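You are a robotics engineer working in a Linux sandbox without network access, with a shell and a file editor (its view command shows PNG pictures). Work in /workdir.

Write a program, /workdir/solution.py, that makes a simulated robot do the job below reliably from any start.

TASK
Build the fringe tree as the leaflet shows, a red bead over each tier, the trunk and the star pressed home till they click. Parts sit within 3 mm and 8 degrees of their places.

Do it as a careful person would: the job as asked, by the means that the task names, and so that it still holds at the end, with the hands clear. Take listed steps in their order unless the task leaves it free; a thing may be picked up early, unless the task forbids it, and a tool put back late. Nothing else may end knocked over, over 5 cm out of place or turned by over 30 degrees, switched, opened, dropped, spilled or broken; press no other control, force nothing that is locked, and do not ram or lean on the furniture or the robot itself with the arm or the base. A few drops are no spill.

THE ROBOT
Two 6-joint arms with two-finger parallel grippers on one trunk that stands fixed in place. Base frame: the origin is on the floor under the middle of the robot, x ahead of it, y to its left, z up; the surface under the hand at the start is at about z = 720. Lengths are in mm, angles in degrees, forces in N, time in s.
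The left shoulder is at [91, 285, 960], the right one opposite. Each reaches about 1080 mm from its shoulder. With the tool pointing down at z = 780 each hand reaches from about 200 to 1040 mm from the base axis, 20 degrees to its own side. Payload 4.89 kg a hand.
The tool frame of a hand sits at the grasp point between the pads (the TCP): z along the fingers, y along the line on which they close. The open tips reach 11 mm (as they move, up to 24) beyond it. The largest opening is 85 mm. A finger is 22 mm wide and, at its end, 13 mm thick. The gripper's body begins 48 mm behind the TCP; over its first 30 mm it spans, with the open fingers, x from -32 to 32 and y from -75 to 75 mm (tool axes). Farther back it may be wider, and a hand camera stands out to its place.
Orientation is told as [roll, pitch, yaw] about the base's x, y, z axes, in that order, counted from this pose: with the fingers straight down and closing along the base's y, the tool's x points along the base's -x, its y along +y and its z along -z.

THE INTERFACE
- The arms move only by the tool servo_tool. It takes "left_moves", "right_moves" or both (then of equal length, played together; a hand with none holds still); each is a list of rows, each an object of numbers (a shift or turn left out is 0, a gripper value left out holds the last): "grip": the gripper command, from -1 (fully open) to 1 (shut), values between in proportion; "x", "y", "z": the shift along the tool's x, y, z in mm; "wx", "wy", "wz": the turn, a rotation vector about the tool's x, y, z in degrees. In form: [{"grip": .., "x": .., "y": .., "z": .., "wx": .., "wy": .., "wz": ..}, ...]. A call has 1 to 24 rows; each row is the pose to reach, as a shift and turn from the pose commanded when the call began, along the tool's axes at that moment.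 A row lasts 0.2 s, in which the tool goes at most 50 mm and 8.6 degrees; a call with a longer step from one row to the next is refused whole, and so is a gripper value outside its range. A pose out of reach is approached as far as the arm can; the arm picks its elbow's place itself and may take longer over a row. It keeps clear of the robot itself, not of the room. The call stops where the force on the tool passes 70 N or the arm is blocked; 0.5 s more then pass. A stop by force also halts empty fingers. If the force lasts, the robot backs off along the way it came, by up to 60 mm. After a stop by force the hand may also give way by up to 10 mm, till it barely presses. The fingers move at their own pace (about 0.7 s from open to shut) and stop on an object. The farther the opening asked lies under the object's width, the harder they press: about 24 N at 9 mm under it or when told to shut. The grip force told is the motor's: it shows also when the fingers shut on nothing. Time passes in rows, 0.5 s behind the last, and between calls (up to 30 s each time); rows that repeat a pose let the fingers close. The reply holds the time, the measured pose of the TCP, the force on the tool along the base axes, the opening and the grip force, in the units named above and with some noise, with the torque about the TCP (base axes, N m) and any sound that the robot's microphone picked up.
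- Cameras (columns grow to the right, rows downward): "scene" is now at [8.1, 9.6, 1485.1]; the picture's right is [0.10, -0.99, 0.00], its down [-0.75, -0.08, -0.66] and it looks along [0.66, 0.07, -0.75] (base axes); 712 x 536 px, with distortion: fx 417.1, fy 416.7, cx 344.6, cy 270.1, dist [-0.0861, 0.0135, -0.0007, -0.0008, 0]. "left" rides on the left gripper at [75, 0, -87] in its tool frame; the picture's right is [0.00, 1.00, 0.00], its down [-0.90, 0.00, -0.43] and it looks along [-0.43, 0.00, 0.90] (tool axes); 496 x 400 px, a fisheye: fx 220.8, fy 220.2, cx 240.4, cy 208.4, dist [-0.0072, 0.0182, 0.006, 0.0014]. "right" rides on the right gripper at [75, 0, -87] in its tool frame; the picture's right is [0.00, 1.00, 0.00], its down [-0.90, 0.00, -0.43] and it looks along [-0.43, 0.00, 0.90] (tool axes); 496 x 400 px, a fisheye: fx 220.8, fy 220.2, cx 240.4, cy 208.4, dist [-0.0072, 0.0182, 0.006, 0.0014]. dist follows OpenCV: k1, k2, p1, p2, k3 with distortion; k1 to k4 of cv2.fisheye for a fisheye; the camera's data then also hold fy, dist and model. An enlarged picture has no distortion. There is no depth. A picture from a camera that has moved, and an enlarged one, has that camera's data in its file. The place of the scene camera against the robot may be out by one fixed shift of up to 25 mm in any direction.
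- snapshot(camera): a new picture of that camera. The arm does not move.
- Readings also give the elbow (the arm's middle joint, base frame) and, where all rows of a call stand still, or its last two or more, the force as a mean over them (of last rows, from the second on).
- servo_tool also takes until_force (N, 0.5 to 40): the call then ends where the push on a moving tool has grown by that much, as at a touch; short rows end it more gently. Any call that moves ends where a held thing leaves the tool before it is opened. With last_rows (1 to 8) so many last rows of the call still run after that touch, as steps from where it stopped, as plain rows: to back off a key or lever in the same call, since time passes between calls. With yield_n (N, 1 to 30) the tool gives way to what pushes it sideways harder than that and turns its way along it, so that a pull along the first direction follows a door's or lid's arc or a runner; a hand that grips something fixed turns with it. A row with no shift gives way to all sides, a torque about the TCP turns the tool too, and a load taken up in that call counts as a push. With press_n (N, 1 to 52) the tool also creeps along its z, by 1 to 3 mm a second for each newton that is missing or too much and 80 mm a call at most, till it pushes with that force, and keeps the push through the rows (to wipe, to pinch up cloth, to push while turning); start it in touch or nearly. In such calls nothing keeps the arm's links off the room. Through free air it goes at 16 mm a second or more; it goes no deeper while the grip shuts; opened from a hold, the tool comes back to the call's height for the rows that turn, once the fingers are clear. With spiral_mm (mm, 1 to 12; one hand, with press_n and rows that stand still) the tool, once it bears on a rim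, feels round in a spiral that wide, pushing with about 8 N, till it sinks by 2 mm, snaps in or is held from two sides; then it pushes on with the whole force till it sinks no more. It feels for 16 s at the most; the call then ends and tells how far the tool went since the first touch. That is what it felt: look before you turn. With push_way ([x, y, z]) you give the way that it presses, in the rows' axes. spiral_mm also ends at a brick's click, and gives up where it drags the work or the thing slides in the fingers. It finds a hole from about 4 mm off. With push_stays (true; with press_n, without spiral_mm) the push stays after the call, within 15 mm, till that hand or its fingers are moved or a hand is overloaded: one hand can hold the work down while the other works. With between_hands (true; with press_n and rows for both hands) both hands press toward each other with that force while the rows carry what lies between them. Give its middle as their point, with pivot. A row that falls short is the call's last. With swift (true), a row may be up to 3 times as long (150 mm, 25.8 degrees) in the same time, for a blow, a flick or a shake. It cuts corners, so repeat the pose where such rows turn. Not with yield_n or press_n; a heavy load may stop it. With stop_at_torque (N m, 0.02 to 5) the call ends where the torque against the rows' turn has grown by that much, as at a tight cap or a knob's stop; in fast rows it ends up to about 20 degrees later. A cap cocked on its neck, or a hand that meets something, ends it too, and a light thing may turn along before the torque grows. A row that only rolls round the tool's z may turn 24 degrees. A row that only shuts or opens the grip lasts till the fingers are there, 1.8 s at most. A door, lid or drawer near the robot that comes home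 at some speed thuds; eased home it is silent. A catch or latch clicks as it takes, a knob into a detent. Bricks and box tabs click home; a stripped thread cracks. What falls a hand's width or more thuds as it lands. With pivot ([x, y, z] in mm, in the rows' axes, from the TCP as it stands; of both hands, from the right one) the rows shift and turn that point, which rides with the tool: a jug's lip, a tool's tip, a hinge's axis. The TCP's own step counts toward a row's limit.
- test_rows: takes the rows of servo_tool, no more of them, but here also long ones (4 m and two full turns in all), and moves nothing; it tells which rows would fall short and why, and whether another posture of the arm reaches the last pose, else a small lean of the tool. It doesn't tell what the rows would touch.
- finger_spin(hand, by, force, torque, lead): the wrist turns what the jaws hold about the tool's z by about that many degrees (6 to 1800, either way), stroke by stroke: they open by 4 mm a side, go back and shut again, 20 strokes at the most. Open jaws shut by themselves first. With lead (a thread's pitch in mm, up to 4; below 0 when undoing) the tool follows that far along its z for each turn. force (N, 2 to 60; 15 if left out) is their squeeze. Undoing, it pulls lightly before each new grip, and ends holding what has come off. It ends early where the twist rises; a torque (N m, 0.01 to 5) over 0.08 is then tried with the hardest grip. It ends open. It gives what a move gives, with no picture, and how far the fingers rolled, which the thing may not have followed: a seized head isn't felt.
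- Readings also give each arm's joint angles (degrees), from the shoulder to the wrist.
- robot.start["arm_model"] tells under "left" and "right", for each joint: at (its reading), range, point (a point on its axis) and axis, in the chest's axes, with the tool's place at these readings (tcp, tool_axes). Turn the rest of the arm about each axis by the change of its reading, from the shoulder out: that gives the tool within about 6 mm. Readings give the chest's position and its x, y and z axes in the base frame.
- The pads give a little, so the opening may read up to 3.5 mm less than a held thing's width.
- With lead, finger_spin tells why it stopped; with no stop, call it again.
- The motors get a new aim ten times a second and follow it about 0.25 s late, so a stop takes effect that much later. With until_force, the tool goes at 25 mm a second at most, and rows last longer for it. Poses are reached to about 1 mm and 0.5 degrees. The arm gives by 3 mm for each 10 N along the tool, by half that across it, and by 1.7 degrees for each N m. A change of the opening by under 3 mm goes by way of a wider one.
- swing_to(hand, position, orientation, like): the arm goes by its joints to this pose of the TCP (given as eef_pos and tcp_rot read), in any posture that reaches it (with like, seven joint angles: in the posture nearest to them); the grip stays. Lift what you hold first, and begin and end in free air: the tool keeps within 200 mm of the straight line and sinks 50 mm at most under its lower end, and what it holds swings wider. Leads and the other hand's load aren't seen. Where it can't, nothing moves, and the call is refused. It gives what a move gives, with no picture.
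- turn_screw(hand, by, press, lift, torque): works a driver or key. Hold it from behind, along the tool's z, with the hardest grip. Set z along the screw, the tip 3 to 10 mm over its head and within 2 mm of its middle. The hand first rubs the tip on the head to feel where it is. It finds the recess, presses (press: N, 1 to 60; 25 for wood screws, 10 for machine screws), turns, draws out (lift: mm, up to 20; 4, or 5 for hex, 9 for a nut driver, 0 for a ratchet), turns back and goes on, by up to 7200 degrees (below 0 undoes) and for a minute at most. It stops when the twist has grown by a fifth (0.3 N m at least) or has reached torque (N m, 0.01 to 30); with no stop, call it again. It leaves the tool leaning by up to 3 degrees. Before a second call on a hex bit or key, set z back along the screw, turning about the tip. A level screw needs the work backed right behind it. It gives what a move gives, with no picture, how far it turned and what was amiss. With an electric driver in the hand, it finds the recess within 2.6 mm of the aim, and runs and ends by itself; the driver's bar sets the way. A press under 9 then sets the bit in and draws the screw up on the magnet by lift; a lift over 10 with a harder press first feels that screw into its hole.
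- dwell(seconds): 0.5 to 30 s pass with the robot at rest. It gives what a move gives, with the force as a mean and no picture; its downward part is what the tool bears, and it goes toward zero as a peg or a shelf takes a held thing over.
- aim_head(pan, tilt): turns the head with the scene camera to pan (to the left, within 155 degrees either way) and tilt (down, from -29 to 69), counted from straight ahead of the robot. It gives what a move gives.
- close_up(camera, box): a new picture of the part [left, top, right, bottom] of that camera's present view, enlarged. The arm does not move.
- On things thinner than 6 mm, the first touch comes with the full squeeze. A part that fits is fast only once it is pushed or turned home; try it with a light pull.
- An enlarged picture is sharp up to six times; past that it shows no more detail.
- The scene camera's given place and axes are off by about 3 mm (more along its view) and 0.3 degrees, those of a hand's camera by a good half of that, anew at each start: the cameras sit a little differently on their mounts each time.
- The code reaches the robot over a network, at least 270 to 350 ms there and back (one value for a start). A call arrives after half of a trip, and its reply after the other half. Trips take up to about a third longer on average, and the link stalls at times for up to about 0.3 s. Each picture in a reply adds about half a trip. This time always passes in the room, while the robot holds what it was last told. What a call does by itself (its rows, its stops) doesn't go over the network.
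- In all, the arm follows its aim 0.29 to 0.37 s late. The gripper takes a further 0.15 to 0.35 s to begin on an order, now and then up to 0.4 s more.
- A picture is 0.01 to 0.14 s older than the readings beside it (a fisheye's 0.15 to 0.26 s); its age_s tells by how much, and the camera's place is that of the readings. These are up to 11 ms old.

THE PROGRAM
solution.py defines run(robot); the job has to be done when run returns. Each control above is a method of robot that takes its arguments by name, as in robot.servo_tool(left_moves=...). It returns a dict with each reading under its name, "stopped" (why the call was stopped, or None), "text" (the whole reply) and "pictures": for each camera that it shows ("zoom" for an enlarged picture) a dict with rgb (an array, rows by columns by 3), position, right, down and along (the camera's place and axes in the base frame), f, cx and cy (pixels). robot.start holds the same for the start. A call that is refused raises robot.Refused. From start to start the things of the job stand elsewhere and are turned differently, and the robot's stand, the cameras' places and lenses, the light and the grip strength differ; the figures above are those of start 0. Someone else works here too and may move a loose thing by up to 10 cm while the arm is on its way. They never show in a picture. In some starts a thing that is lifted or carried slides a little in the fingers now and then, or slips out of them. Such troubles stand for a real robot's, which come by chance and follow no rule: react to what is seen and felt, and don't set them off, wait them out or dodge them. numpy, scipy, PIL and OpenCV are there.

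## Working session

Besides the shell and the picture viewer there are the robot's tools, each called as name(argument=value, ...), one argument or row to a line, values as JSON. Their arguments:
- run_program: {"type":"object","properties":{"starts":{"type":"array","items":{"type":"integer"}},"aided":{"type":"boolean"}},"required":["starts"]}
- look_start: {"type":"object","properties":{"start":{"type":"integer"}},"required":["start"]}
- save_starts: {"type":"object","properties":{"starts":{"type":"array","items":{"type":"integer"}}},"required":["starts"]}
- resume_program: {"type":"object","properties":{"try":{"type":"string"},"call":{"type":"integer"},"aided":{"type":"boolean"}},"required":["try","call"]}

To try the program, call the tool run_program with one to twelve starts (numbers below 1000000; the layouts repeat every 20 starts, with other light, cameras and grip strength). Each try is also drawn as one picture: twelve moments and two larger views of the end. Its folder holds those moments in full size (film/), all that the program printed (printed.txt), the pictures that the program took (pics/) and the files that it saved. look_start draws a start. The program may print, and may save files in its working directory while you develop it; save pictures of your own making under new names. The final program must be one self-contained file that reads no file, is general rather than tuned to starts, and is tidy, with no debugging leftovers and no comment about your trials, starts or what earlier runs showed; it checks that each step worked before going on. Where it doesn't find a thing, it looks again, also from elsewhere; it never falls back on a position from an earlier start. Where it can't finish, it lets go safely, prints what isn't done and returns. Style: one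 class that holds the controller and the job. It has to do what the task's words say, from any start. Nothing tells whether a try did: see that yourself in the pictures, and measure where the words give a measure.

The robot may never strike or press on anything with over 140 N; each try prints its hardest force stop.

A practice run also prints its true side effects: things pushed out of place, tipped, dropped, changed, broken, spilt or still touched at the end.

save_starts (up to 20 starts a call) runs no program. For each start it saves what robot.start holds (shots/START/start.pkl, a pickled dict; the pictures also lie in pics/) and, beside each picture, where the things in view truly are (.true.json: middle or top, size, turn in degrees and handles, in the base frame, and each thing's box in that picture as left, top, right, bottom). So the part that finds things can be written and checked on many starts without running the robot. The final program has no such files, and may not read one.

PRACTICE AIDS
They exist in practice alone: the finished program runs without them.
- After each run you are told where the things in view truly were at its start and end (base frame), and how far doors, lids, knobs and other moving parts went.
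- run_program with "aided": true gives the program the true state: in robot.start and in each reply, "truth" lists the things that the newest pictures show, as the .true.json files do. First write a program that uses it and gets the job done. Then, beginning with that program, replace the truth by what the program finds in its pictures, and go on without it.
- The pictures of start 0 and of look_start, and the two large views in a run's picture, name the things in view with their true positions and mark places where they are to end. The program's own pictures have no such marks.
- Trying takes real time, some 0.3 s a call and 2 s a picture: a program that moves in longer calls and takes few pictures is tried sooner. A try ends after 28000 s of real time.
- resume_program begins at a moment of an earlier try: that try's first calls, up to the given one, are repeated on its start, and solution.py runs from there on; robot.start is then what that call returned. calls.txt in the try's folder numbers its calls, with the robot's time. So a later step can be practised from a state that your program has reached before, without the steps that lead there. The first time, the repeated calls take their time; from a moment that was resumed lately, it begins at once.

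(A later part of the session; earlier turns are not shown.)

```bash
cd /workdir && wc -l core.py dev.py && sed -n 1,420p core.py
```

```text
 1255 core.py
  141 dev.py
 1396 total
"""Builds the fringe tree: trunk, five tiers with a bead over each, and the star.

The scene camera maps the table; a hand camera measures each part by fitting its
outline, on the table and again in the fingers. Parts are held with the hand
leaning, so that the trunk passes in front of the gripper while a part is led
all the way down to its seat.
"""
import itertools

import cv2
import numpy as np
from scipy import ndimage
from scipy.spatial.transform import Rotation

HANDS = {'left': 1, 'right': -1}
UP = np.array([0., 0., 1.])
LEVEL = np.eye(3)
TOOL_DOWN = np.diag([-1., 1., -1.])
CAMERA_PLACE = np.array([75., 0., -87.])
CAMERA_AXES = np.array([[0., 1., 0.], [-.9026, 0., -.4304], [-.4304, 0., .9026]])
SHUT = 0.
ATTEMPTS = 7
TALLEST = 270
GRID = (10, 10, 30)

# The kit, in mm. A part's origin is the lower end of its bore or foot.
TIERS = {'largest tier': (66., 48.), 'large tier': (57., 44.), 'medium tier': (48., 40.),
         'small tier': (39., 36.), 'smallest tier': (30., 33.)}
HUB, BEAD = 12., 15.
STAND_TOP, HOLDER_TOP = 46., 30.
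FOOT, COLLAR_TOP, SHOULDER, TRUNK = 24., 64., 201.5, 212.
ORDER = ['trunk', *itertools.chain(*((tier, 'bead') for tier in TIERS)), 'star']

# Colours as log(red / green), log(blue / green) against the table's grey.
COLOURS = {'red': (1.1, -.15), 'tan': (.25, -.35), 'green': (-.35, -.45), 'brown': (.45, -.45),
           'yellow': (.25, -1.2), 'plaster': (.04, -.08)}

# The hand as spheres (x, y, z, radius) in tool axes, without its fingertips.
HAND_BODY = np.array(
    [(0, side * y, z, r) for side in (-1, 1)
     for y, z, r in ((42, -20, 14), (70, -38, 17), (72, -62, 17), (68, -86, 17), (20, -35, 20), (20, -70, 27))]
    + [(0, 0, z, 40) for z in (-110, -150, -190)]
    + [(-40, 0, -98, 21), (-40, 0, -122, 21), (84, 0, -104, 23), (55, 0, -116, 10)], float)


def lathe(*profile):
    """Points on the rings (radius, z) of a convex turned body."""
    angle = np.linspace(0, 2 * np.pi, 60, endpoint=False)
    return np.vstack([np.column_stack([r * np.cos(angle), r * np.sin(angle), np.full(60, z)])
                      for r, z in profile])


def star_point(index):
    """The corners of one of the star's five points."""
    angle = np.radians(72 * index + np.array([-36, 0, 36, 0]))
    radius = np.array([13.3, 28, 13.3, 0])
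    return np.array([(r * np.sin(a), y, 31 + r * np.cos(a)) for r, a in zip(radius, angle) for y in (-6, 6)])


# A shape is a list of convex pieces (points, colour, 1 for a solid or -1 for a hole).
SHAPES = {
    'stand': [(lathe((56.2, 0)), 'plaster', 1)],
    'bead': [(lathe((7, 0), (9.2, 2.6), (10.1, 5.8), (10.1, 9.2), (9.2, 12.4), (7, BEAD)), 'red', 1),
             (lathe((4.55, BEAD - 1.1)), 'red', -1)],
    'trunk': [(lathe((4, 0), (5, 1), (5, FOOT)), 'brown', 1), (lathe((9, FOOT), (9, COLLAR_TOP)), 'brown', 1)]
    + [(lathe((4, low), (4, high)), 'brown', 1) for low, high in ((COLLAR_TOP, 140), (140, SHOULDER))]
    + [(lathe((2.5, SHOULDER), (2.5, TRUNK - 1.4), (1.3, TRUNK)), 'brown', 1)],
    'star': [(star_point(i), 'yellow', 1) for i in range(5)] + [(lathe((8, 0), (8, 11.5), (5, 17)), 'yellow', 1)],
    **{name: [(lathe((12.5, 2), (12.5, HUB - 1.4), (11.1, HUB)), 'tan', 1),
              (lathe((15, 0), (radius, HUB - height + 1)), 'green', 1)]
       for name, (radius, height) in TIERS.items()},
}
SHAPES['fallen bead'], SHAPES['fallen trunk'] = SHAPES['bead'], SHAPES['trunk']
SHAPES['fallen star'] = [(points[:, [1, 0, 2]], colour, sign) for points, colour, sign in SHAPES['star']]

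# For each part: its width between the pads, which close along its y, the lean of the fingers against its z,
# and the x and z of the pads' lower corner.
GRASPS = {'bead': (20.5, 50, 0, 1.2), 'fallen bead': (20.5, 50, -5.5, -7.),
          'trunk': (8., 50, 0, COLLAR_TOP + 2.5), 'fallen trunk': (8., 75, .5, COLLAR_TOP + 4),
          'star': (12., 50, 0, 19.), 'fallen star': (53.3, 65, -3.5, 25.),
          **{name: (25., 50, 0, 3.2) for name in TIERS}}

# The patch of colour that gives a kind of thing away: its ranges of red, of blue and of radius, its height
# on the thing's axis, how far it may be off that point, and the half size of a picture that takes in the thing.
PATCHES = {'stand': ((.25, .62), (-.8, -.1), (7, 26), -21, 75, 140),
           'tier': ((-2, -.14), (-2, -.14), (8, 75), -12, 35, 95),
           'bead': ((.62, 3), (-.45, 2), (5.5, 13), 7.5, 10, 30),
           'star': ((0, .45), (-3, -.75), (4.5, 22), 31, 15, 55),
           'trunk': ((.25, .62), (-.8, -.1), (5.5, 14), 44, 25, 175)}

# How a thing may rest: standing, lying flat, or propped up on something.
# Each way gives the shape, its tilt, the height of its origin over the table and the spacing of the turns to try.
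STANDING = [('stand', 0, STAND_TOP, 360), ('bead', 0, 0, 360), ('star', 0, HOLDER_TOP, 24),
            ('trunk', 0, HOLDER_TOP - FOOT, 360), *((name, 0, TIERS[name][1] - HUB, 360) for name in TIERS)]
LYING = [('fallen bead', 90, 10.1, 24), ('fallen trunk', 92, 11, 5), ('fallen star', 92, 8, 12)]
PROPPED = [('star', 4, HOLDER_TOP + 3, 12), ('fallen star', 92, HOLDER_TOP + 8, 12), ('fallen star', 60, 8, 12),
           ('fallen trunk', 66, 4, 5), ('fallen trunk', 78, 5, 5), ('fallen trunk', 100, 38, 5),
           *((name, 20, TIERS[name][1] - HUB + 20, 45) for name in TIERS)]


def kind(name):
    return name.split()[-1]


def stack_top(parts):
    """The height on the trunk up to which some parts fill it."""
    return COLLAR_TOP + sum({'tier': HUB, 'bead': BEAD}.get(kind(name), 0) for name in parts)


def treetop(parts, low=0.):
    """The shape of the bare end of the trunk and of the last part on it, down to a height."""
    top = stack_top(parts)
    pieces = [SHAPES['trunk'][-1], (lathe((4, max(top - 1, low)), (4, SHOULDER)), 'brown', 1)]
    if top > max(low + 25, COLLAR_TOP):
        points, colour, _ = SHAPES[parts[-1]][0]
        pieces.append((points + UP * (top - points[:, 2].max()), colour, 1))
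    return pieces


def unit(vector):
    return vector / np.linalg.norm(vector, axis=-1, keepdims=True)


def turned(vector):
    """The rotation matrix of a rotation vector in degrees."""
    return Rotation.from_rotvec(vector, degrees=True).as_matrix()


def turn_of(matrix):
    return Rotation.from_matrix(matrix).as_rotvec(degrees=True)


def leaning(azimuth, lean):
    """Tool axes with the fingers leaning toward the azimuth and the camera on top."""
    return turned(UP * azimuth) @ turned([0, -lean, 0]) @ np.diag([1., -1., -1.])


def fingertip(opening):
    """How far the fingers reach beyond the tool's point at an opening."""
    return np.sqrt(57.15 ** 2 - (opening / 2 - 5.1) ** 2) - 32.9


def azimuth_of(axes):
    return np.degrees(np.arctan2(axes[0, 1], -axes[1, 1]))


def tilt_of(axes):
    return np.degrees(np.arccos(np.clip(axes[2, 2], -1, 1)))


class FringeTree:
    """The controller and the job."""

    def __init__(self, robot):
        self.robot = robot
        self.state = dict(robot.start)
        self.lenses = dict(robot.start['pictures'])
        self.arms = {hand: self.measure_arm(robot.start['arm_model'][hand]) for hand in HANDS}
        self.mount_error = {camera: np.zeros(6) for camera in self.lenses}
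        self.grey = {camera: self.grey_of(view) for camera, view in self.lenses.items()}
        self.table = 720.
        self.things = []
        self.holder = []
        self.unknown = None
        self.room = None
        self.stand = None
        self.calibrated = False
        self.done = []
        self.attempts = 0
        self.grasps_tried = []
        self.hand = 'right'
        self.held = None
        self.source = None
        self.shifting = False
        self.clicked = False

    # ------------------------------------------------------------------ motion

    def call(self, control, **arguments):
        reply = getattr(self.robot, control)(**arguments)
        self.state.update(reply)
        self.clicked |= 'snap' in reply['text'] or 'click' in reply['text']
        return reply

    def pose(self, hand=None):
        hand = hand or self.hand
        axes = Rotation.from_euler('xyz', self.state[hand + '_tcp_rot'], degrees=True).as_matrix() @ TOOL_DOWN
        return np.array(self.state[hand + '_eef_pos'], float), axes

    def opening(self):
        return self.state[self.hand + '_gripper_width']

    def rows_for(self, poses, opening=None):
        origin, axes = self.pose()
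        rows = []
        for place, aim in poses:
            values = np.r_[axes.T @ (place - origin), turn_of(axes.T @ aim)]
            rows.append(dict(zip(('x', 'y', 'z', 'wx', 'wy', 'wz'), map(float, values))))
            if opening is not None:
                rows[-1]['grip'] = float(np.clip(1 - opening / 42.5, -1, 1))
        return rows

    def play(self, poses, opening=None, **options):
        """Runs through the poses, a row each; tells whether the arm was stopped on the way."""
        calls = int(np.ceil(len(poses) / 22))
        for indices in np.array_split(np.arange(len(poses)), calls):
            rows = self.rows_for([poses[i] for i in indices], opening)
            stopped = self.call('servo_tool', **{self.hand + '_moves': rows}, **options)['stopped']
            if self.held and self.opening() < GRASPS[self.held[0]][0] - 5:
                name, self.held = self.held[0], None
                raise RuntimeError('the %s slipped out of the fingers' % name)
            if stopped:
                return True
        return False

    @staticmethod
    def line(start, end, speed):
        """Poses a row apart on the straight way between two poses."""
        turn = turn_of(start[1].T @ end[1])
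        count = int(np.ceil(max(np.linalg.norm(end[0] - start[0]) * 5 / speed, np.linalg.norm(turn) / 7, 1e-3)))
        return [(start[0] + (end[0] - start[0]) * t, start[1] @ turned(turn * t))
                for t in np.arange(1, count + 1) / count]

    def move(self, place, axes=None, speed=120., opening=None, **options):
        """A straight move that comes to rest; tells whether it was stopped."""
        start = self.pose()
        poses = self.line(start, (place, start[1] if axes is None else axes), speed)
        return self.play(poses + poses[-1:], opening, **options)

    def settle(self, place, axes, tolerance=.7):
        """Corrects what is left of the arm's error after a move."""
        for _ in range(3):
            now = self.pose()[0]
            if np.linalg.norm((place - now) * [1, 1, .5]) < tolerance:
                break
            self.move(now + (place - now) * .6, axes, 40)

    def set_opening(self, opening):
        self.play([self.pose()], opening)

    def swing(self, start, end, speed):
        """Poses that take the wrist round the shoulder without winding it past its stop."""
        arm = self.arms[self.hand]
        wrists = [place - axes[:, 2] * arm['hand'] - arm['base'] for place, axes in (start, end)]
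        polar = np.array([(np.hypot(*wrist[:2]), np.arctan2(wrist[1], wrist[0])) for wrist in wrists])
        spin = self.winding(self.hand, *end) - self.winding(self.hand, *start)
        rest = turn_of(start[1].T @ turned(-UP * spin) @ end[1])

        def at(t):
            axes = turned(UP * spin * t) @ start[1] @ turned(rest * t)
            radius, angle = polar[0] + (polar[1] - polar[0]) * t
            place = arm['base'] + radius * np.array([np.cos(angle), np.sin(angle), 0]) + axes[:, 2] * arm['hand']
            place[2] = start[0][2] + (end[0][2] - start[0][2]) * t
            return place, axes

        longest = np.linalg.norm(np.diff([at(t)[0] for t in np.linspace(0, 1, 11)], axis=0), axis=1).max() * 10
        count = int(np.ceil(max(longest * 5 / speed, np.hypot(spin, np.linalg.norm(rest)) / 7.5, 1e-3)))
        return [at(t) for t in np.arange(1, count + 1) / count]

    def above(self, pose, rise):
        """A pose lifted, and drawn in toward the shoulder as far as the arm's reach demands."""
        place = pose[0] + UP * rise
        inward = unit((self.arms[self.hand]['base'] - place) * [1, 1, 0])
        options = [place + inward * pull for pull in np.arange(0, rise + 1, 20)]
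        return max(options, key=lambda option: min(.1, self.skeleton(self.hand, option, pose[1])[1])), pose[1]

    def route(self, place, axes, speed):
        """The lowest way up, over and down to a pose that keeps clear of everything."""
        start, end = self.pose(), (place, axes)

        def clear(poses, margin):
            return all(self.clearance(self.hand, *pose) > margin for pose in poses)

        def tops(pose):
            margin = min(25, self.clearance(self.hand, *pose)) - 4
            lifted = [(rise, self.above(pose, rise)) for rise in range(0, 450, 45)]
            return [(rise, top, self.clearance(self.hand, *top)) for rise, top in lifted
                    if clear(self.line(pose, top, 200), margin)]

        pairs = sorted(itertools.product(tops(start), tops(end)), key=lambda pair: pair[0][0] + pair[1][0])
        for wanted in (28, 14):
            for (rise, first, gap), (drop, last, other_gap) in pairs:
                if min(gap, other_gap) > wanted and clear(self.swing(first, last, 200), wanted - 3):
                    return (self.line(start, first, speed) * (rise > 0) + self.swing(first, last, speed)
                            + self.line(last, end, speed))
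        raise RuntimeError('there is no free way for the %s arm' % self.hand)

    def travel(self, place, axes, opening=None):
        poses = self.route(place, axes, 130 if self.held else 210)
        if self.play(poses + poses[-1:], opening) or np.linalg.norm(self.pose()[0] - place) > 10:
            raise RuntimeError('the %s arm was stopped on its way' % self.hand)

    def park(self):
        """Takes the working arm up and aside, out of the scene camera's view of the table."""
        side = HANDS[self.hand]
        place = self.arms[self.hand]['base'] + [540, side * 150, 240]
        if np.linalg.norm(self.pose()[0] - place) > 15:
            self.travel(place, leaning(180 + side * 100, 0))

    def use(self, hand):
        if hand != self.hand:
            self.park()
            self.hand = hand

    # ------------------------------------------------------------------ reach and clearance

    def measure_arm(self, model):
        point, axis = np.array(model['point']), np.array(model['axis'])
        along = point - np.outer((point - point[0]) @ axis[1], axis[1])
        wrist = point[6] + axis[6] * ((point[5] - point[6]) @ axis[6])
        return {'base': point[0] + self.state['chest position'],
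                'upper': np.linalg.norm(along[3] - along[1]), 'fore': np.linalg.norm(along[4] - along[3]),
                'offset': abs((point[5] - point[0]) @ axis[1]), 'link': np.linalg.norm(wrist - point[5]),
                'hand': np.linalg.norm(wrist - model['tcp'])}

    def heading(self, hand, wrist):
        offset = min(1, self.arms[hand]['offset'] / np.hypot(*wrist[:2]))
        return np.arctan2(wrist[1], wrist[0]) + HANDS[hand] * np.arcsin(offset)

    def winding(self, hand, place, axes):
        """The tool's azimuth, counted within the one full turn that the wrist allows."""
        arm = self.arms[hand]
        heading = np.degrees(self.heading(hand, place - axes[:, 2] * arm['hand'] - arm['base']))
        return heading + (azimuth_of(axes) - heading) % 360

    def skeleton(self, hand, place, axes):
        """The hand and arm as spheres, and the ease of the posture: 1 at best, under 0 out of reach."""
        arm = self.arms[hand]
        wrist = place - axes[:, 2] * arm['hand']
        heading = self.heading(hand, wrist - arm['base'])
        across = np.array([-np.sin(heading), np.cos(heading), 0])
        link = unit(np.cross(axes[:, 2], across))
        middle = wrist - link * arm['link']
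        outer = middle + across * HANDS[hand] * arm['offset']
        span = np.linalg.norm(outer - arm['base'])
        out = (outer - arm['base']) / span
        foot = np.clip((span ** 2 + arm['upper'] ** 2 - arm['fore'] ** 2) / (2 * span), -arm['upper'], arm['upper'])
        elbow = arm['base'] + out * foot + np.cross(out, across) * np.sqrt(arm['upper'] ** 2 - foot ** 2)
        inward = -across * HANDS[hand] * arm['offset']
        bones = [(wrist + axes[:, 2] * 40, wrist - axes[:, 2] * 20, 3), (wrist, middle - link * 20, 4),
                 (middle, outer - inward * .15, 5), (outer, elbow, 10), (elbow + inward, arm['base'] + inward, 6)]
        spheres = [np.column_stack([place + HAND_BODY[:, :3] @ axes.T, HAND_BODY[:, 3]])]
        spheres += [np.column_stack([np.linspace(a, b, n), np.full(n, 45)]) for a, b, n in bones]
        wind = abs((azimuth_of(axes) - np.degrees(heading) + 180) % 360 - 180)
        ahead = (outer - arm['base']) @ np.cross(across, UP)
        ease = min(1, (arm['upper'] + arm['fore'] - 12 - span) / 60, (ahead - 130) / 120, (wind - 12) / 15)
        return np.vstack(spheres), ease

    def posts(self, things):
        """The tree and some loose parts as upright cylinders (x, y, radius, top)."""
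        found = []
        if self.stand is not None:
            top = stack_top(self.done)
            rings = [(63, FOOT)] + [(9, TRUNK)] * bool(self.done) + [(28, SHOULDER + 59)] * ('star' in self.done)
            rings += [(67, min(top, COLLAR_TOP + 15)), (45, top)] * (top > COLLAR_TOP)
            found += [(*self.stand[:2], radius, self.on_trunk(height)[2]) for radius, height in rings]
        for thing in things:
            found += self.bulk(thing['name'], thing['place'], thing['axes'])
        return found

    def holder_posts(self):
        return [(*place[:2], 43, self.table + HOLDER_TOP + 10) for place in self.holder]

    @staticmethod
    def bulk(name, place, axes):
        """A part as a few upright cylinders."""
        if name in TIERS:
            radius, height = TIERS[name]
            rings = [(radius, HUB - height * .7), (radius * .65, HUB - height * .45), (radius * .35 + 5, HUB)]
        else:
            rings = {'bead': [(11, BEAD)], 'star': [(28, 40), (10, 59)],
                     'trunk': [(9, z) for z in np.linspace(0, TRUNK, 13)]}[kind(name)]
        slant = np.hypot(*axes[2, :2])
        return [(*(place + axes[:, 2] * z)[:2], r, place[2] + axes[2, 2] * z + r * slant) for r, z in rings]

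    def clearance(self, hand, place, axes, target=None):
        """The least gap in mm between the arm, with its load, and the table, the things and the other arm.

        With a target, the fingers are at work on it or on the tree, and don't count.
        """
        spheres, ease = self.skeleton(hand, place, axes)
        if ease < 0:
            return -100.
        spheres = spheres[:-6]
        if target is None:
            tips = [(0, y, 10, 18) for y in (-1, 1) * np.array(self.state[hand + '_gripper_width'] / 2)]
            tips += self.load_spheres() if hand == self.hand else []
            tips = np.array(tips, float)
            spheres = np.vstack([np.column_stack([place + tips[:, :3] @ axes.T, tips[:, 3]]), spheres])
        body = [(0, 0, 140, 1700)] + [(*arm['base'][:2], 90, arm['base'][2]) for arm in self.arms.values()]
        others = [thing for thing in self.things if thing is not target]
        posts = np.array(body + self.holder_posts() + self.posts(others), float)
        aside = np.linalg.norm(spheres[:, None, :2] - posts[:, :2], axis=2) - posts[:, 2]
        gaps = np.hypot(aside.clip(0), (spheres[:, None, 2] - posts[:, 3]).clip(0)).min(axis=1)
        other = next(name for name in HANDS if name != hand)
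        beside = self.skeleton(other, *self.pose(other))[0]
        apart = (np.linalg.norm(spheres[:, None, :3] - beside[:, :3], axis=2) - beside[:, 3]).min(axis=1) - 25
        gaps = np.minimum.reduce([gaps, apart, spheres[:, 2] - self.table + 10, self.gap_to_unknown(spheres)])
        return float((gaps - spheres[:, 3]).min())

    def load_spheres(self):
        if not self.held:
            return []
        name, place, axes = self.held
        if name in TIERS:
            radius, height = TIERS[name]
            points = [(*point, 12) for point in lathe((radius - 10, HUB - height + 10))[::6]]
        else:
            points = {'bead': [(0, 0, 7, 12)], 'star': [(0, 0, 28, 30)],
                      'trunk': [(0, 0, z, 12) for z in np.linspace(5, TRUNK, 8)]}[kind(name)]
        return [(*(place + axes @ point[:3]), point[3]) for point in points]

    def gap_to_unknown(self, spheres):
        """The gap to whatever else may stand on the table; before the first look, that is all of the table."""
        if self.unknown is None:
            return (spheres[:, 2] - self.table - TALLEST).clip(0) + 15
        cells = (spheres[:, :3] - [0, -1000, self.table]) / GRID
        return ndimage.map_coordinates(self.unknown, cells.T, order=1, mode='nearest') + 8

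    # ------------------------------------------------------------------ pictures
```

```bash
cd /workdir && sed -n 420,860p core.py
```

```text
    # ------------------------------------------------------------------ pictures

    @staticmethod
    def tones(view, blur=.7):
        """A picture as two log colour ratios and log brightness."""
        level = np.log(cv2.GaussianBlur(view['rgb'].astype(np.float32), (0, 0), blur) + 6)
        return np.dstack([level[..., 0] - level[..., 1], level[..., 2] - level[..., 1], level.mean(axis=2)])

    def grey_of(self, view):
        tones = self.tones(view)
        height, width = tones.shape[:2]
        fisheye = view.get('model') == 'fisheye'
        rows = slice(height // 8, height // 2) if fisheye else slice(height // 2, height * 3 // 4)
        return np.r_[np.median(tones[rows, width // 4:width * 3 // 4, :2].reshape(-1, 2), axis=0), 0]

    def prepared(self, picture, camera):
        """A picture with its camera's pose corrected and its colours set against the table."""
        error = self.mount_error[camera]
        axes = np.array([picture['right'], picture['down'], picture['along']], float)
        shift = error[:3] if camera == 'scene' else axes.T @ error[:3]
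        hand = (*self.pose(), self.opening())
        return dict(picture, place=picture['position'] + shift, axes=turned(error[3:]).T @ axes, hand=hand,
                    camera=camera, tones=(self.tones(picture) - self.grey[camera]).astype(np.float32), unlike={})

    def snapshot(self, camera):
        self.lenses[camera] = self.call('snapshot', camera=camera)['pictures'][camera]
        return self.prepared(self.lenses[camera], camera)

    def zoom(self, camera, point, half):
        """An enlarged picture of what lies within half mm of a point."""
        lens = self.lenses[camera]
        if camera == 'scene':
            view = self.prepared(lens, camera)
        else:
            place, axes = self.pose(camera)
            view = dict(lens, place=place + axes @ CAMERA_PLACE, axes=CAMERA_AXES @ axes.T)
        height, width = lens['rgb'].shape[:2]
        middle = self.project(view, point[None])[0]
        size = np.clip(lens['f'] * np.arctan2(half, np.linalg.norm(point - view['place'])), height / 12, height * .3)
        size = np.array([size * width / height, size])
        middle = np.clip(middle, size, [width, height] - size)
        box = [int(value) for value in np.r_[middle - size, middle + size]]
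        return self.prepared(self.call('close_up', camera=camera, box=box)['pictures']['zoom'], camera)

    @staticmethod
    def project(view, points):
        local = (points - view['place']) @ view['axes'].T
        flat = local[:, :2] / np.maximum(local[:, 2:], 1e-3)
        radius = np.linalg.norm(flat, axis=1, keepdims=True) + 1e-9
        if view.get('model') == 'fisheye':
            angle = np.arctan(radius)
            flat = flat * angle / radius * np.polyval([*view['dist'][::-1], 1], angle ** 2)
        elif view.get('dist') is not None:
            flat = flat * np.polyval([view['dist'][1], view['dist'][0], 1], radius ** 2)
        return flat * [view['f'], view.get('fy', view['f'])] + [view['cx'], view['cy']]

    @staticmethod
    def ground(view, pixels, height):
        """Where the rays through some pixels meet a level plane."""
        lens = np.array([[view['f'], 0, view['cx']], [0, view.get('fy', view['f']), view['cy']], [0, 0, 1]])
        undo = cv2.fisheye.undistortPoints if view.get('model') == 'fisheye' else cv2.undistortPoints
        flat = undo(np.array(pixels, float).reshape(-1, 1, 2), lens, np.array(view.get('dist', [0.] * 4), float))
        rays = np.column_stack([flat[:, 0], np.ones(len(flat))]) @ view['axes']
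        return view['place'] + rays * (height - view['place'][2]) / np.minimum(rays[:, 2:], -1e-3)

    # ------------------------------------------------------------------ fitting outlines

    @staticmethod
    def in_sight(view, points):
        """Which points a camera sees past the working hand."""
        place, axes, opening = view['hand']
        eye, rays = (view['place'] - place) @ axes, (points - view['place']) @ axes + 1e-9
        tip, half = fingertip(opening), opening / 2
        boxes = np.array([[(-12, half - 1, tip - 39), (12, half + 16, tip + 1)],
                          [(-20, half, -75), (20, half + 24, tip - 40)],
                          [(-8, half, -75), (8, half + 55, tip - 55)], [(-30, -1, -150), (30, 40, -47)]])
        depths = (np.vstack([boxes, boxes * [1, -1, 1]])[:, :, None] - eye) / rays
        return (depths.min(axis=1).max(axis=2) > depths.max(axis=1).min(axis=2).clip(max=1)).all(axis=0)

    def outline(self, view, shape, place, axes, span=(-999, 999)):
        """Samples of a part's outline: points of the part, outward normals in the picture, colours."""
        pieces = []
        for points, colour, sign in shape:
            world = place + points @ axes.T
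            depth = (world - view['place']) @ view['axes'][2]
            facing = (view['place'] - world[0]) @ axes[:, 2] > .3 * depth[0]
            if depth.min() > 12 and (sign > 0 or facing):
                pixels = self.project(view, world)
                order = cv2.convexHull(pixels.astype(np.float32), returnPoints=False).ravel()
                pieces.append((points[order], pixels[order], depth[order], colour, sign))
        samples = [(np.zeros((0, 3)), np.zeros((0, 2)), np.zeros(0, str))]
        for index, (points, pixels, depth, colour, sign) in enumerate(pieces):
            sides = np.roll(pixels, -1, axis=0) - pixels
            lengths = np.linalg.norm(sides, axis=1) + 1e-9
            ends = np.cumsum(lengths)
            marks = np.linspace(0, ends[-1], int(np.clip(ends[-1] / 4, 16, 110)), endpoint=False)
            side = np.searchsorted(ends, marks, 'right')
            after = (side + 1) % len(points)
            share = 1 - (ends[side] - marks) / lengths[side]
            spots = pixels[side] + sides[side] * share[:, None]
            share = share * depth[side] / (share * depth[side] + (1 - share) * depth[after])
            on_part = points[side] + (points[after] - points[side]) * share[:, None]
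            normals = sign * sides[side][:, ::-1] * [1, -1] / lengths[side, None]
            keep = (spots > 5).all(axis=1) & (spots < np.array(view['rgb'].shape[1::-1]) - 6).all(axis=1)
            keep &= (on_part[:, 2] >= span[0]) & (on_part[:, 2] <= span[1])
            keep &= self.in_sight(view, place + on_part @ axes.T)
            for other, (_, cover, _, shade, solid) in enumerate(pieces):
                if other != index and sign > 0 and solid > 0 and (shade == colour or other < index):
                    edges = np.roll(cover, -1, axis=0) - cover
                    to = (spots + normals * 1.5)[:, None] - cover
                    keep &= (edges[:, 0] * to[..., 1] - edges[:, 1] * to[..., 0] < 0).any(axis=1)
            samples.append((on_part[keep], normals[keep], np.full(keep.sum(), colour)))
        return [np.concatenate(column) for column in zip(*samples)]

    @staticmethod
    def sample(image, pixels):
        pixels = pixels.astype(np.float32)
        return cv2.remap(image, pixels[..., 0], pixels[..., 1], cv2.INTER_LINEAR, borderMode=cv2.BORDER_REPLICATE)

    @staticmethod
    def unlike(tones, colour):
        """How far tones are from a colour, pale or deep: 0 if they match it, 1 if they are something else."""
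        strength = np.hypot(*colour[:2])
        depth = np.clip(tones[..., :2] @ colour[:2] / (strength ** 2 + 1e-6), .75, 1.3)
        distance = np.linalg.norm(tones[..., :2] - depth[..., None] * colour[:2], axis=-1)
        if len(colour) > 2:
            distance = np.hypot(distance, max(.4 - .45 * strength, 0) * (tones[..., 2] - colour[2]))
        return np.minimum(distance / (.2 + .2 * strength), 1).astype(np.float32)

    def best_shift(self, view, spots, normals, colours, reach):
        """The shift in the picture, within reach pixels, that lays an outline best on its colours; and its score."""
        step = max(1.5, reach / 45)
        line = np.arange(-int(reach / step), int(reach / step) + 1) * step
        shifts = np.stack(np.meshgrid(line, line), axis=-1).reshape(-1, 1, 2)
        score = -np.linalg.norm(shifts[:, 0], axis=1) / reach * .05
        for colour in set(colours):
            if colour not in view['unlike']:
                view['unlike'][colour] = self.unlike(view['tones'], np.array(COLOURS[colour]))
            chosen = np.flatnonzero(colours == colour)[::max(1, len(spots) // 120)]
            outside, inside = (self.sample(view['unlike'][colour], shifts + spots[chosen] + normals[chosen] * depth)
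                               for depth in (step + 1, -step - 1))
            score += (outside - inside - .3 * inside).mean(axis=1) / len(set(colours))
        return shifts[score.argmax(), 0], score.max()

    def edges(self, view, spots, normals, colours, reach):
        """How far along each normal the part's edge lies, and whether there is one."""
        steps = np.arange(-reach - 4, reach + 4.1, .5)
        pixels = spots[:, None] + normals[:, None] * steps[:, None]
        tones = self.sample(view['tones'], pixels)
        foreign = np.zeros(tones.shape[:2], np.float32)
        for colour in set(colours):
            chosen = colours == colour
            inner = tones[chosen][:, (steps > -5) & (steps < -1)].reshape(-1, 3)
            like = self.unlike(inner, np.array(COLOURS[colour])) < .8
            shade = np.median(inner[like], axis=0) if like.mean() > .15 else np.array(COLOURS[colour])
            foreign[chosen] = self.unlike(tones[chosen], shade)
        smooth = ndimage.uniform_filter1d(foreign, 5, axis=1)
        rise = smooth[:, 8:] - smooth[:, :-8]
        at = (rise[:, 4:-4] - .15 * np.abs(steps[8:-8]) / reach).argmax(axis=1) + 8
        rows = np.arange(len(spots))
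        found = (rise[rows, at - 4] > .2) & (smooth[rows, at - 6] < .65)
        rgb = self.sample(view['rgb'].astype(np.float32), pixels)[rows[:, None], at[:, None] + np.arange(-6, 7)]
        slope = np.diff((rgb * (rgb[:, -1:] - rgb[:, :1])).sum(axis=2), axis=1).clip(0) ** 2 + 1e-9
        return steps[at] + (slope * np.arange(-2.75, 3, .5)).sum(axis=1) / slope.sum(axis=1), found

    def fit(self, view, shape, place, axes, slack, reach, span=(-999, 999)):
        """Fits a shape to its outline in a picture, starting within reach mm of it.

        The slack tells how far the part may be from the guess along and about its own axes.
        Two more unknowns let the outlines of wood and of fringe look a little fat or lean.
        Returns the place, the axes and the share of the outline that was confirmed,
        less a penalty for a fringe that is too wide or too narrow.
        """
        slack = np.r_[slack, .12, 1.5]
        change = np.zeros(8)

        def posed(values):
            return place + axes @ values[:3], axes @ turned(values[3:6])

        def pixels(points, values):
            origin, frame = posed(values)
            return self.project(view, origin + points @ frame.T)

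        for stage, width in enumerate((0, 10, 6, 4, 3, 3)):
            points, normals, colours = self.outline(view, shape, *posed(change), span)
            if len(points) < 8:
                return place, axes, 0.
            fringe = colours == 'green'
            scale = view['f'] / np.linalg.norm(place + axes @ points.mean(axis=0) - view['place'])
            spots = pixels(points, change)
            slopes = np.column_stack([((pixels(points, change + step) - spots) * normals).sum(axis=1) / .01
                                      for step in np.eye(8)[:6] * .01] + [scale * ~fringe, scale * fringe])
            spots = spots + normals * (slopes[:, 6:] @ change[6:])[:, None]
            noise = np.hypot(.5, scale * np.where(fringe, 1., .1))
            if stage == 0:
                offsets = normals @ self.best_shift(view, spots, normals, colours, max(reach * scale, 3))[0]
                found = np.ones(len(points), bool)
                slopes[:, 3:] = 0
                noise = noise + 2
            else:
                offsets, found = self.edges(view, spots, normals, colours, width * np.clip(scale / 2, .4, 1))
            step = np.zeros(8)
            for spread in (width + 2, width / 2 + 1, 2, 1.5) if stage else (1e3,):
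                weight = found / noise ** 2 / (1 + ((offsets - slopes @ step) / (spread * noise)) ** 2) ** 2
                weight = weight / max(1, len(points) / 20)
                step = np.linalg.solve(slopes.T @ (slopes * weight[:, None]) + np.diag(slack ** -2),
                                       slopes.T @ (weight * offsets) - change / slack ** 2)
            change = change + step
        near = found & (np.abs(offsets) < 2.5 * noise)
        share = np.mean([near[colours == colour].mean() for colour in set(colours)])
        return (*posed(change), float(share - .1 * max(change[7], -2.6 - change[7], 0)))

    # ------------------------------------------------------------------ the table

    def bare_table(self, view):
        """The mask of the smooth grey surface."""
        tones = cv2.GaussianBlur(view['tones'], (0, 0), .7)
        centre = np.zeros(tones.shape[:2], np.uint8)
        corners = np.array([[x, y, self.table] for x, y in ((330, -300), (330, 300), (700, 300), (700, -300))])
        centre = cv2.fillConvexPoly(centre, self.project(view, corners).astype(np.int32), 1) > 0
        level = tones[..., 2] - np.median(tones[..., 2][centre])
        slope = np.hypot(cv2.Sobel(level, cv2.CV_32F, 1, 0), cv2.Sobel(level, cv2.CV_32F, 0, 1)) / 8
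        smooth = (slope < .03) & (np.linalg.norm(tones[..., :2], axis=2) < .18) & (level < .5)
        labels = ndimage.label(ndimage.binary_opening(smooth, np.ones((3, 3))))[0]
        counts = np.bincount(labels[centre], minlength=2)
        counts[0] = 0
        return np.isin(labels, np.flatnonzero(counts > .1 * counts.max()))

    def covered(self, view, posts, margin):
        """The mask of what some upright cylinders hide."""
        mask = np.zeros(view['rgb'].shape[:2], np.uint8)
        for x, y, radius, top in posts:
            points = lathe((radius + margin, self.table), (radius + margin, top + margin / 2)) + [x, y, 0]
            cv2.fillConvexPoly(mask, cv2.convexHull(self.project(view, points).astype(np.int32)), 1)
        return mask > 0

    def explained(self, view, sort):
        """The mask of the tree and of the known things of a kind."""
        return self.covered(view, self.posts([thing for thing in self.things if kind(thing['name']) == sort]), 3)

    def patches(self, view, table, sort):
        """The pixels at the middle of unexplained patches of a kind's colour, those amid bare table first."""
        reds, blues, radii = PATCHES[sort][:3]
        red, blue = view['tones'][..., 0], view['tones'][..., 1]
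        mask = (red > reds[0]) & (red < reds[1]) & (blue > blues[0]) & (blue < blues[1])
        bridge = cv2.getStructuringElement(cv2.MORPH_ELLIPSE, (25, 25) if sort == 'tier' else (3, 3))
        mask = cv2.morphologyEx((mask & ~self.explained(view, sort)).astype(np.uint8), cv2.MORPH_CLOSE, bridge)
        depth = ndimage.gaussian_filter(ndimage.distance_transform_edt(mask), .5)
        rows, columns = np.nonzero((depth == ndimage.maximum_filter(depth, 7)) & (depth > 1))
        taken, found = [], []
        for radius, x, y in sorted(zip(depth[rows, columns], columns, rows), reverse=True):
            if any(np.hypot(x - u, y - v) < 1.5 * size + 4 for u, v, size in taken):
                continue
            taken.append((x, y, radius))
            point = self.ground(view, [(x, y)], self.table + 15)[0]
            pixel = np.linalg.norm(point - view['place']) / view['f']
            around = int(radius + 45 / pixel)
            window = table[:, max(x - around, 0):x + around]
            free = window[max(y - around, 0):y + around].mean() * window[y + 3:y + 2 * around].any()
            if radii[0] < radius * pixel < radii[1] and 150 < point[0] < 1080 and abs(point[1]) < 800 and free > .03:
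                found.append((free, (x, y)))
        return [pixel for _, pixel in sorted(found, reverse=True)]

    def measure(self, view, thing, reach, span=(-999, 999)):
        """Fits a loose thing with the freedom that its way of resting leaves it; returns the confirmed share."""
        name, play = thing['name'], reach / 2 if thing['propped'] else .2
        spin = 15 if kind(name) == 'star' else .01
        if name.startswith('fallen'):
            slack = (play, 40, 40, 20, play, min(play, spin))
        else:
            slack = (40, 40, 20 if name == 'stand' else play, play, play, spin)
        thing['place'], thing['axes'], share = self.fit(view, SHAPES[name], thing['place'], thing['axes'], slack,
                                                        reach, span)
        return share

    def guesses(self, view, point, ways):
        """The few poses of a thing in line with a point whose outlines match an enlarged picture best."""
        pixel, ranked = self.project(view, point[None]), []
        for name, tilt, height, spacing in ways:
            middle, reach = PATCHES[kind(name)][3:5]
            for azimuth in range(0, 360, spacing):
                axes = turned(UP * azimuth) @ turned([0, tilt, 0])
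                place = self.ground(view, pixel, self.table + height + axes[2, 2] * middle)[0] - axes[:, 2] * middle
                points, normals, colours = self.outline(view, SHAPES[name], place, axes)
                if len(points) > 15:
                    spots = self.project(view, place + points @ axes.T)
                    pixels = reach * view['f'] / np.linalg.norm(point - view['place'])
                    score = self.best_shift(view, spots, normals, colours, pixels)[1]
                    ranked.append((score, {'name': name, 'place': place, 'axes': axes}))
        return [thing for _, thing in sorted(ranked, key=lambda entry: -entry[0])[:5]]

    def recognise(self, view, point, names):
        """Which of some things, all of one kind, is at a point and how it rests there; None if it is none of them."""
        best, wanted, reach = None, .55, PATCHES[kind(names[0])][4]
        for ways, doubt in ((STANDING, 0), (LYING, .09), (PROPPED, .16)):
            for thing in self.guesses(view, point, [way for way in ways if way[0] in names]):
                thing['propped'] = ways is PROPPED
                share = self.measure(view, thing, reach, (FOOT if thing['name'] == 'trunk' else -999, 999))
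                lowest = min((points @ thing['axes'][2]).min() for points, _, _ in SHAPES[thing['name']])
                if share - doubt > wanted and thing['place'][2] + lowest > self.table - 12:
                    best, wanted = thing, share - doubt
            if wanted + doubt > .85:
                break
        return best

    def missing(self, sort):
        """The parts of a kind that are neither on the tree, nor in the hand, nor on the map."""
        if sort == 'stand':
            return ['stand'] * (self.stand is None)
        names = [name for name in ORDER[len(self.done) + bool(self.held):] if kind(name) == sort]
        return [name for name in dict.fromkeys(names) if names.count(name) > len(self.loose(name))]

    def read_table(self, view, table):
        """Adds to the map those missing things that a picture shows; from afar, each bead counts as standing."""
        for sort in PATCHES:
            for pixel in self.patches(view, table, sort):
                if self.missing(sort) and not self.explained(view, sort)[pixel[::-1]]:
                    point = self.ground(view, [pixel], self.table + 25)[0]
                    near = self.zoom(view['camera'], point, PATCHES[sort][5])
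                    thing = self.recognise(near, point, self.missing(sort) + ['fallen ' + sort])
                    if thing and thing['name'] == 'fallen bead':
                        thing.update(name='bead', place=thing['place'] + thing['axes'][:, 2] * 7.5 - UP * 10, axes=LEVEL)
                    if thing and sort == 'stand':
                        self.stand = thing['place']
                    elif thing:
                        self.things.append(thing)
        trunk, star = ([thing['place'] for thing in self.things if thing['name'] == name] for name in ('trunk', 'star'))
        if trunk and star:
            self.holder = np.linspace(trunk[0], star[0], 3)
        elif star and len(self.holder):
            self.holder = self.holder + star[0] - self.holder[-1]

    def still_there(self, view, table, thing):
        """Whether a thing's place is taken or hidden, rather than bare."""
        points = np.vstack([(points + points.mean(axis=0)) / 2 for points, _, _ in SHAPES[thing['name']]])
        pixels = self.project(view, thing['place'] + points @ thing['axes'].T)
        return self.sample(table.astype(np.uint8), pixels[None]).mean() < .2

    def survey(self):
        """Brings the map of the table up to date, with both arms out of the way."""
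        self.park()
        view = self.snapshot('scene')
        table = self.bare_table(view)
        self.things = [thing for thing in self.things if self.still_there(view, table, thing)]
        self.read_table(view, table)
        self.map_unknown(view, table)

    def search(self, name):
        """Looks from above, with the hand cameras, for a part that the scene camera does not show."""
        for hand, (x, y) in itertools.product(HANDS, ((720, 130), (420, 400))):
            if not self.loose(name):
                self.use(hand)
                side = HANDS[hand]
                self.travel(np.array([x, side * y, self.table + 340]), leaning(180 + side * 100, 25), opening=85)
                view = self.snapshot(hand)
                self.read_table(view, self.bare_table(view))
        if not self.loose(name):
            raise RuntimeError('no %s is to be seen' % name)

    def map_unknown(self, view, table):
        """Keeps, on a grid, the distance to whatever is neither bare table nor a part of the kit.

        Such a thing is taken to be as tall as it can be without hiding table that is in view, and to stay
        where the tree has come to hide it. A second grid keeps how much bare table there is round each spot.
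        """
        x, y, z = np.mgrid[0:1300:GRID[0], -1000:1000:GRID[1], 0:2 * TALLEST:GRID[2]]
        points = np.column_stack([x.ravel(), y.ravel(), self.table + (z.ravel() - GRID[2]).clip(0)])
        pixels = self.project(view, points).reshape(len(x), -1, 2)
        masks = [self.covered(view, posts, 18) for posts in (self.holder_posts() + self.posts(self.things), self.posts([]))]
        bare, kit, tree = (self.sample(mask.astype(np.uint8), pixels).reshape(x.shape) > 0 for mask in (table, *masks))
        if self.unknown is not None:
            kit &= ~tree | (self.unknown > 0)
        free = (bare | kit)[..., :1]
        past_edge = (np.cumsum(free, axis=1) == 0) & (y < 0) & free.any(axis=1, keepdims=True)
        taken = ndimage.binary_opening(~free & ~past_edge & (x > 400), np.ones((4, 4, 1)))
        taken = ndimage.binary_dilation(taken, np.ones((3, 3, 1)), 2, ~bare)
        taken &= (np.cumsum(bare, axis=2) == 0) & (z <= TALLEST)
        self.unknown = ndimage.distance_transform_edt(~taken & (x <= 1150), sampling=GRID)
        self.room = ndimage.distance_transform_edt(bare[..., 0], sampling=GRID[:2])

    def loose(self, name):
        return [thing for thing in self.things if thing['name'] in (name, 'fallen ' + name)]

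    def find_tree(self):
        """Checks with the scene camera that the tree stands where it did, and follows it if it was moved."""
        points, colour, _ = SHAPES[ORDER[1]][1] if len(self.done) > 1 else SHAPES['stand'][0]
        shape = treetop(self.done) if self.done else []
        shape.append((points + UP * (COLLAR_TOP if len(self.done) > 1 else FOOT), colour, 1))
        foot, best, wanted = self.on_trunk(0), None, .5
        for reach in (8, 115):
            view = self.zoom('scene', self.on_trunk(100), 125 + reach)
            place, _, share = self.fit(view, shape, foot, LEVEL, (60, 60, .01, .01, .01, .01), reach)
            if share > wanted:
                best, wanted = place, share + .1
            if share > .65:
                break
        if best is not None and np.linalg.norm(best - foot) > 6:
            self.stand = best + UP * FOOT

    # ------------------------------------------------------------------ calibration

    def calibrate(self, hand):
        """Finds how a hand camera sits on its mount, by measuring the stand from several sides."""
        self.use(hand)
        stand = self.stand

        def stance(azimuth, lean, distance, ahead=0.):
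            axes = leaning(azimuth, lean)
            return stand - axes @ (CAMERA_PLACE + distance * (CAMERA_AXES[2] - ahead * CAMERA_AXES[1])), axes

        heading = np.degrees(self.heading(hand, stand - self.arms[hand]['base']))
        side = -HANDS[hand]
        readings = []
        for turn, lean, distance, ahead in ((50, 50, 330, .3), (50, 50, 190, 0), (110, 0, 200, .15), (190, 25, 190, 0)):
            options = [stance(heading + side * (turn + extra), lean, distance + further, ahead)
                       for further in (0, 60, 130) for extra in (0, -20, 20, 40, 60)]
            options = [pose for pose in options if self.clearance(hand, *pose) > 25]
            if options:
                self.travel(*options[0], opening=85)
                view = self.zoom(hand, stand, 70 if readings else 100)
                stand = self.sight_stand(view, stand)
                readings.append((view, stand))
        if len(readings) < 3:
            raise RuntimeError('the %s arm cannot look round the stand' % hand)
        rows, values = [np.diag([1e-3] * 3 + [1 / 3] * 3 + [1 / .25] * 3 + [1 / .003])], [np.zeros(10)]
        for view, place in readings:
            ray = place - view['place']
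            weight = (np.eye(3) - .8 * np.outer(unit(ray), unit(ray))) / .15
            turning = np.radians(np.cross(view['axes'], ray)).T
            rows.append(weight @ np.column_stack([np.eye(3), -view['axes'].T, -turning, ray]))
            values.append(weight @ (place - stand))
        rows, values = np.vstack(rows), np.concatenate(values)
        solution = np.linalg.lstsq(rows, values, rcond=None)[0]
        if np.abs(rows @ solution - values).max() > 8:
            raise RuntimeError('the views of the %s camera disagree on the stand' % hand)
        self.mount_error[hand] += solution[3:9]
        self.stand = stand + solution[:3]
        self.table = self.stand[2] - STAND_TOP

    def sight_stand(self, view, guess):
        """Measures the stand's disc in all three directions."""
```

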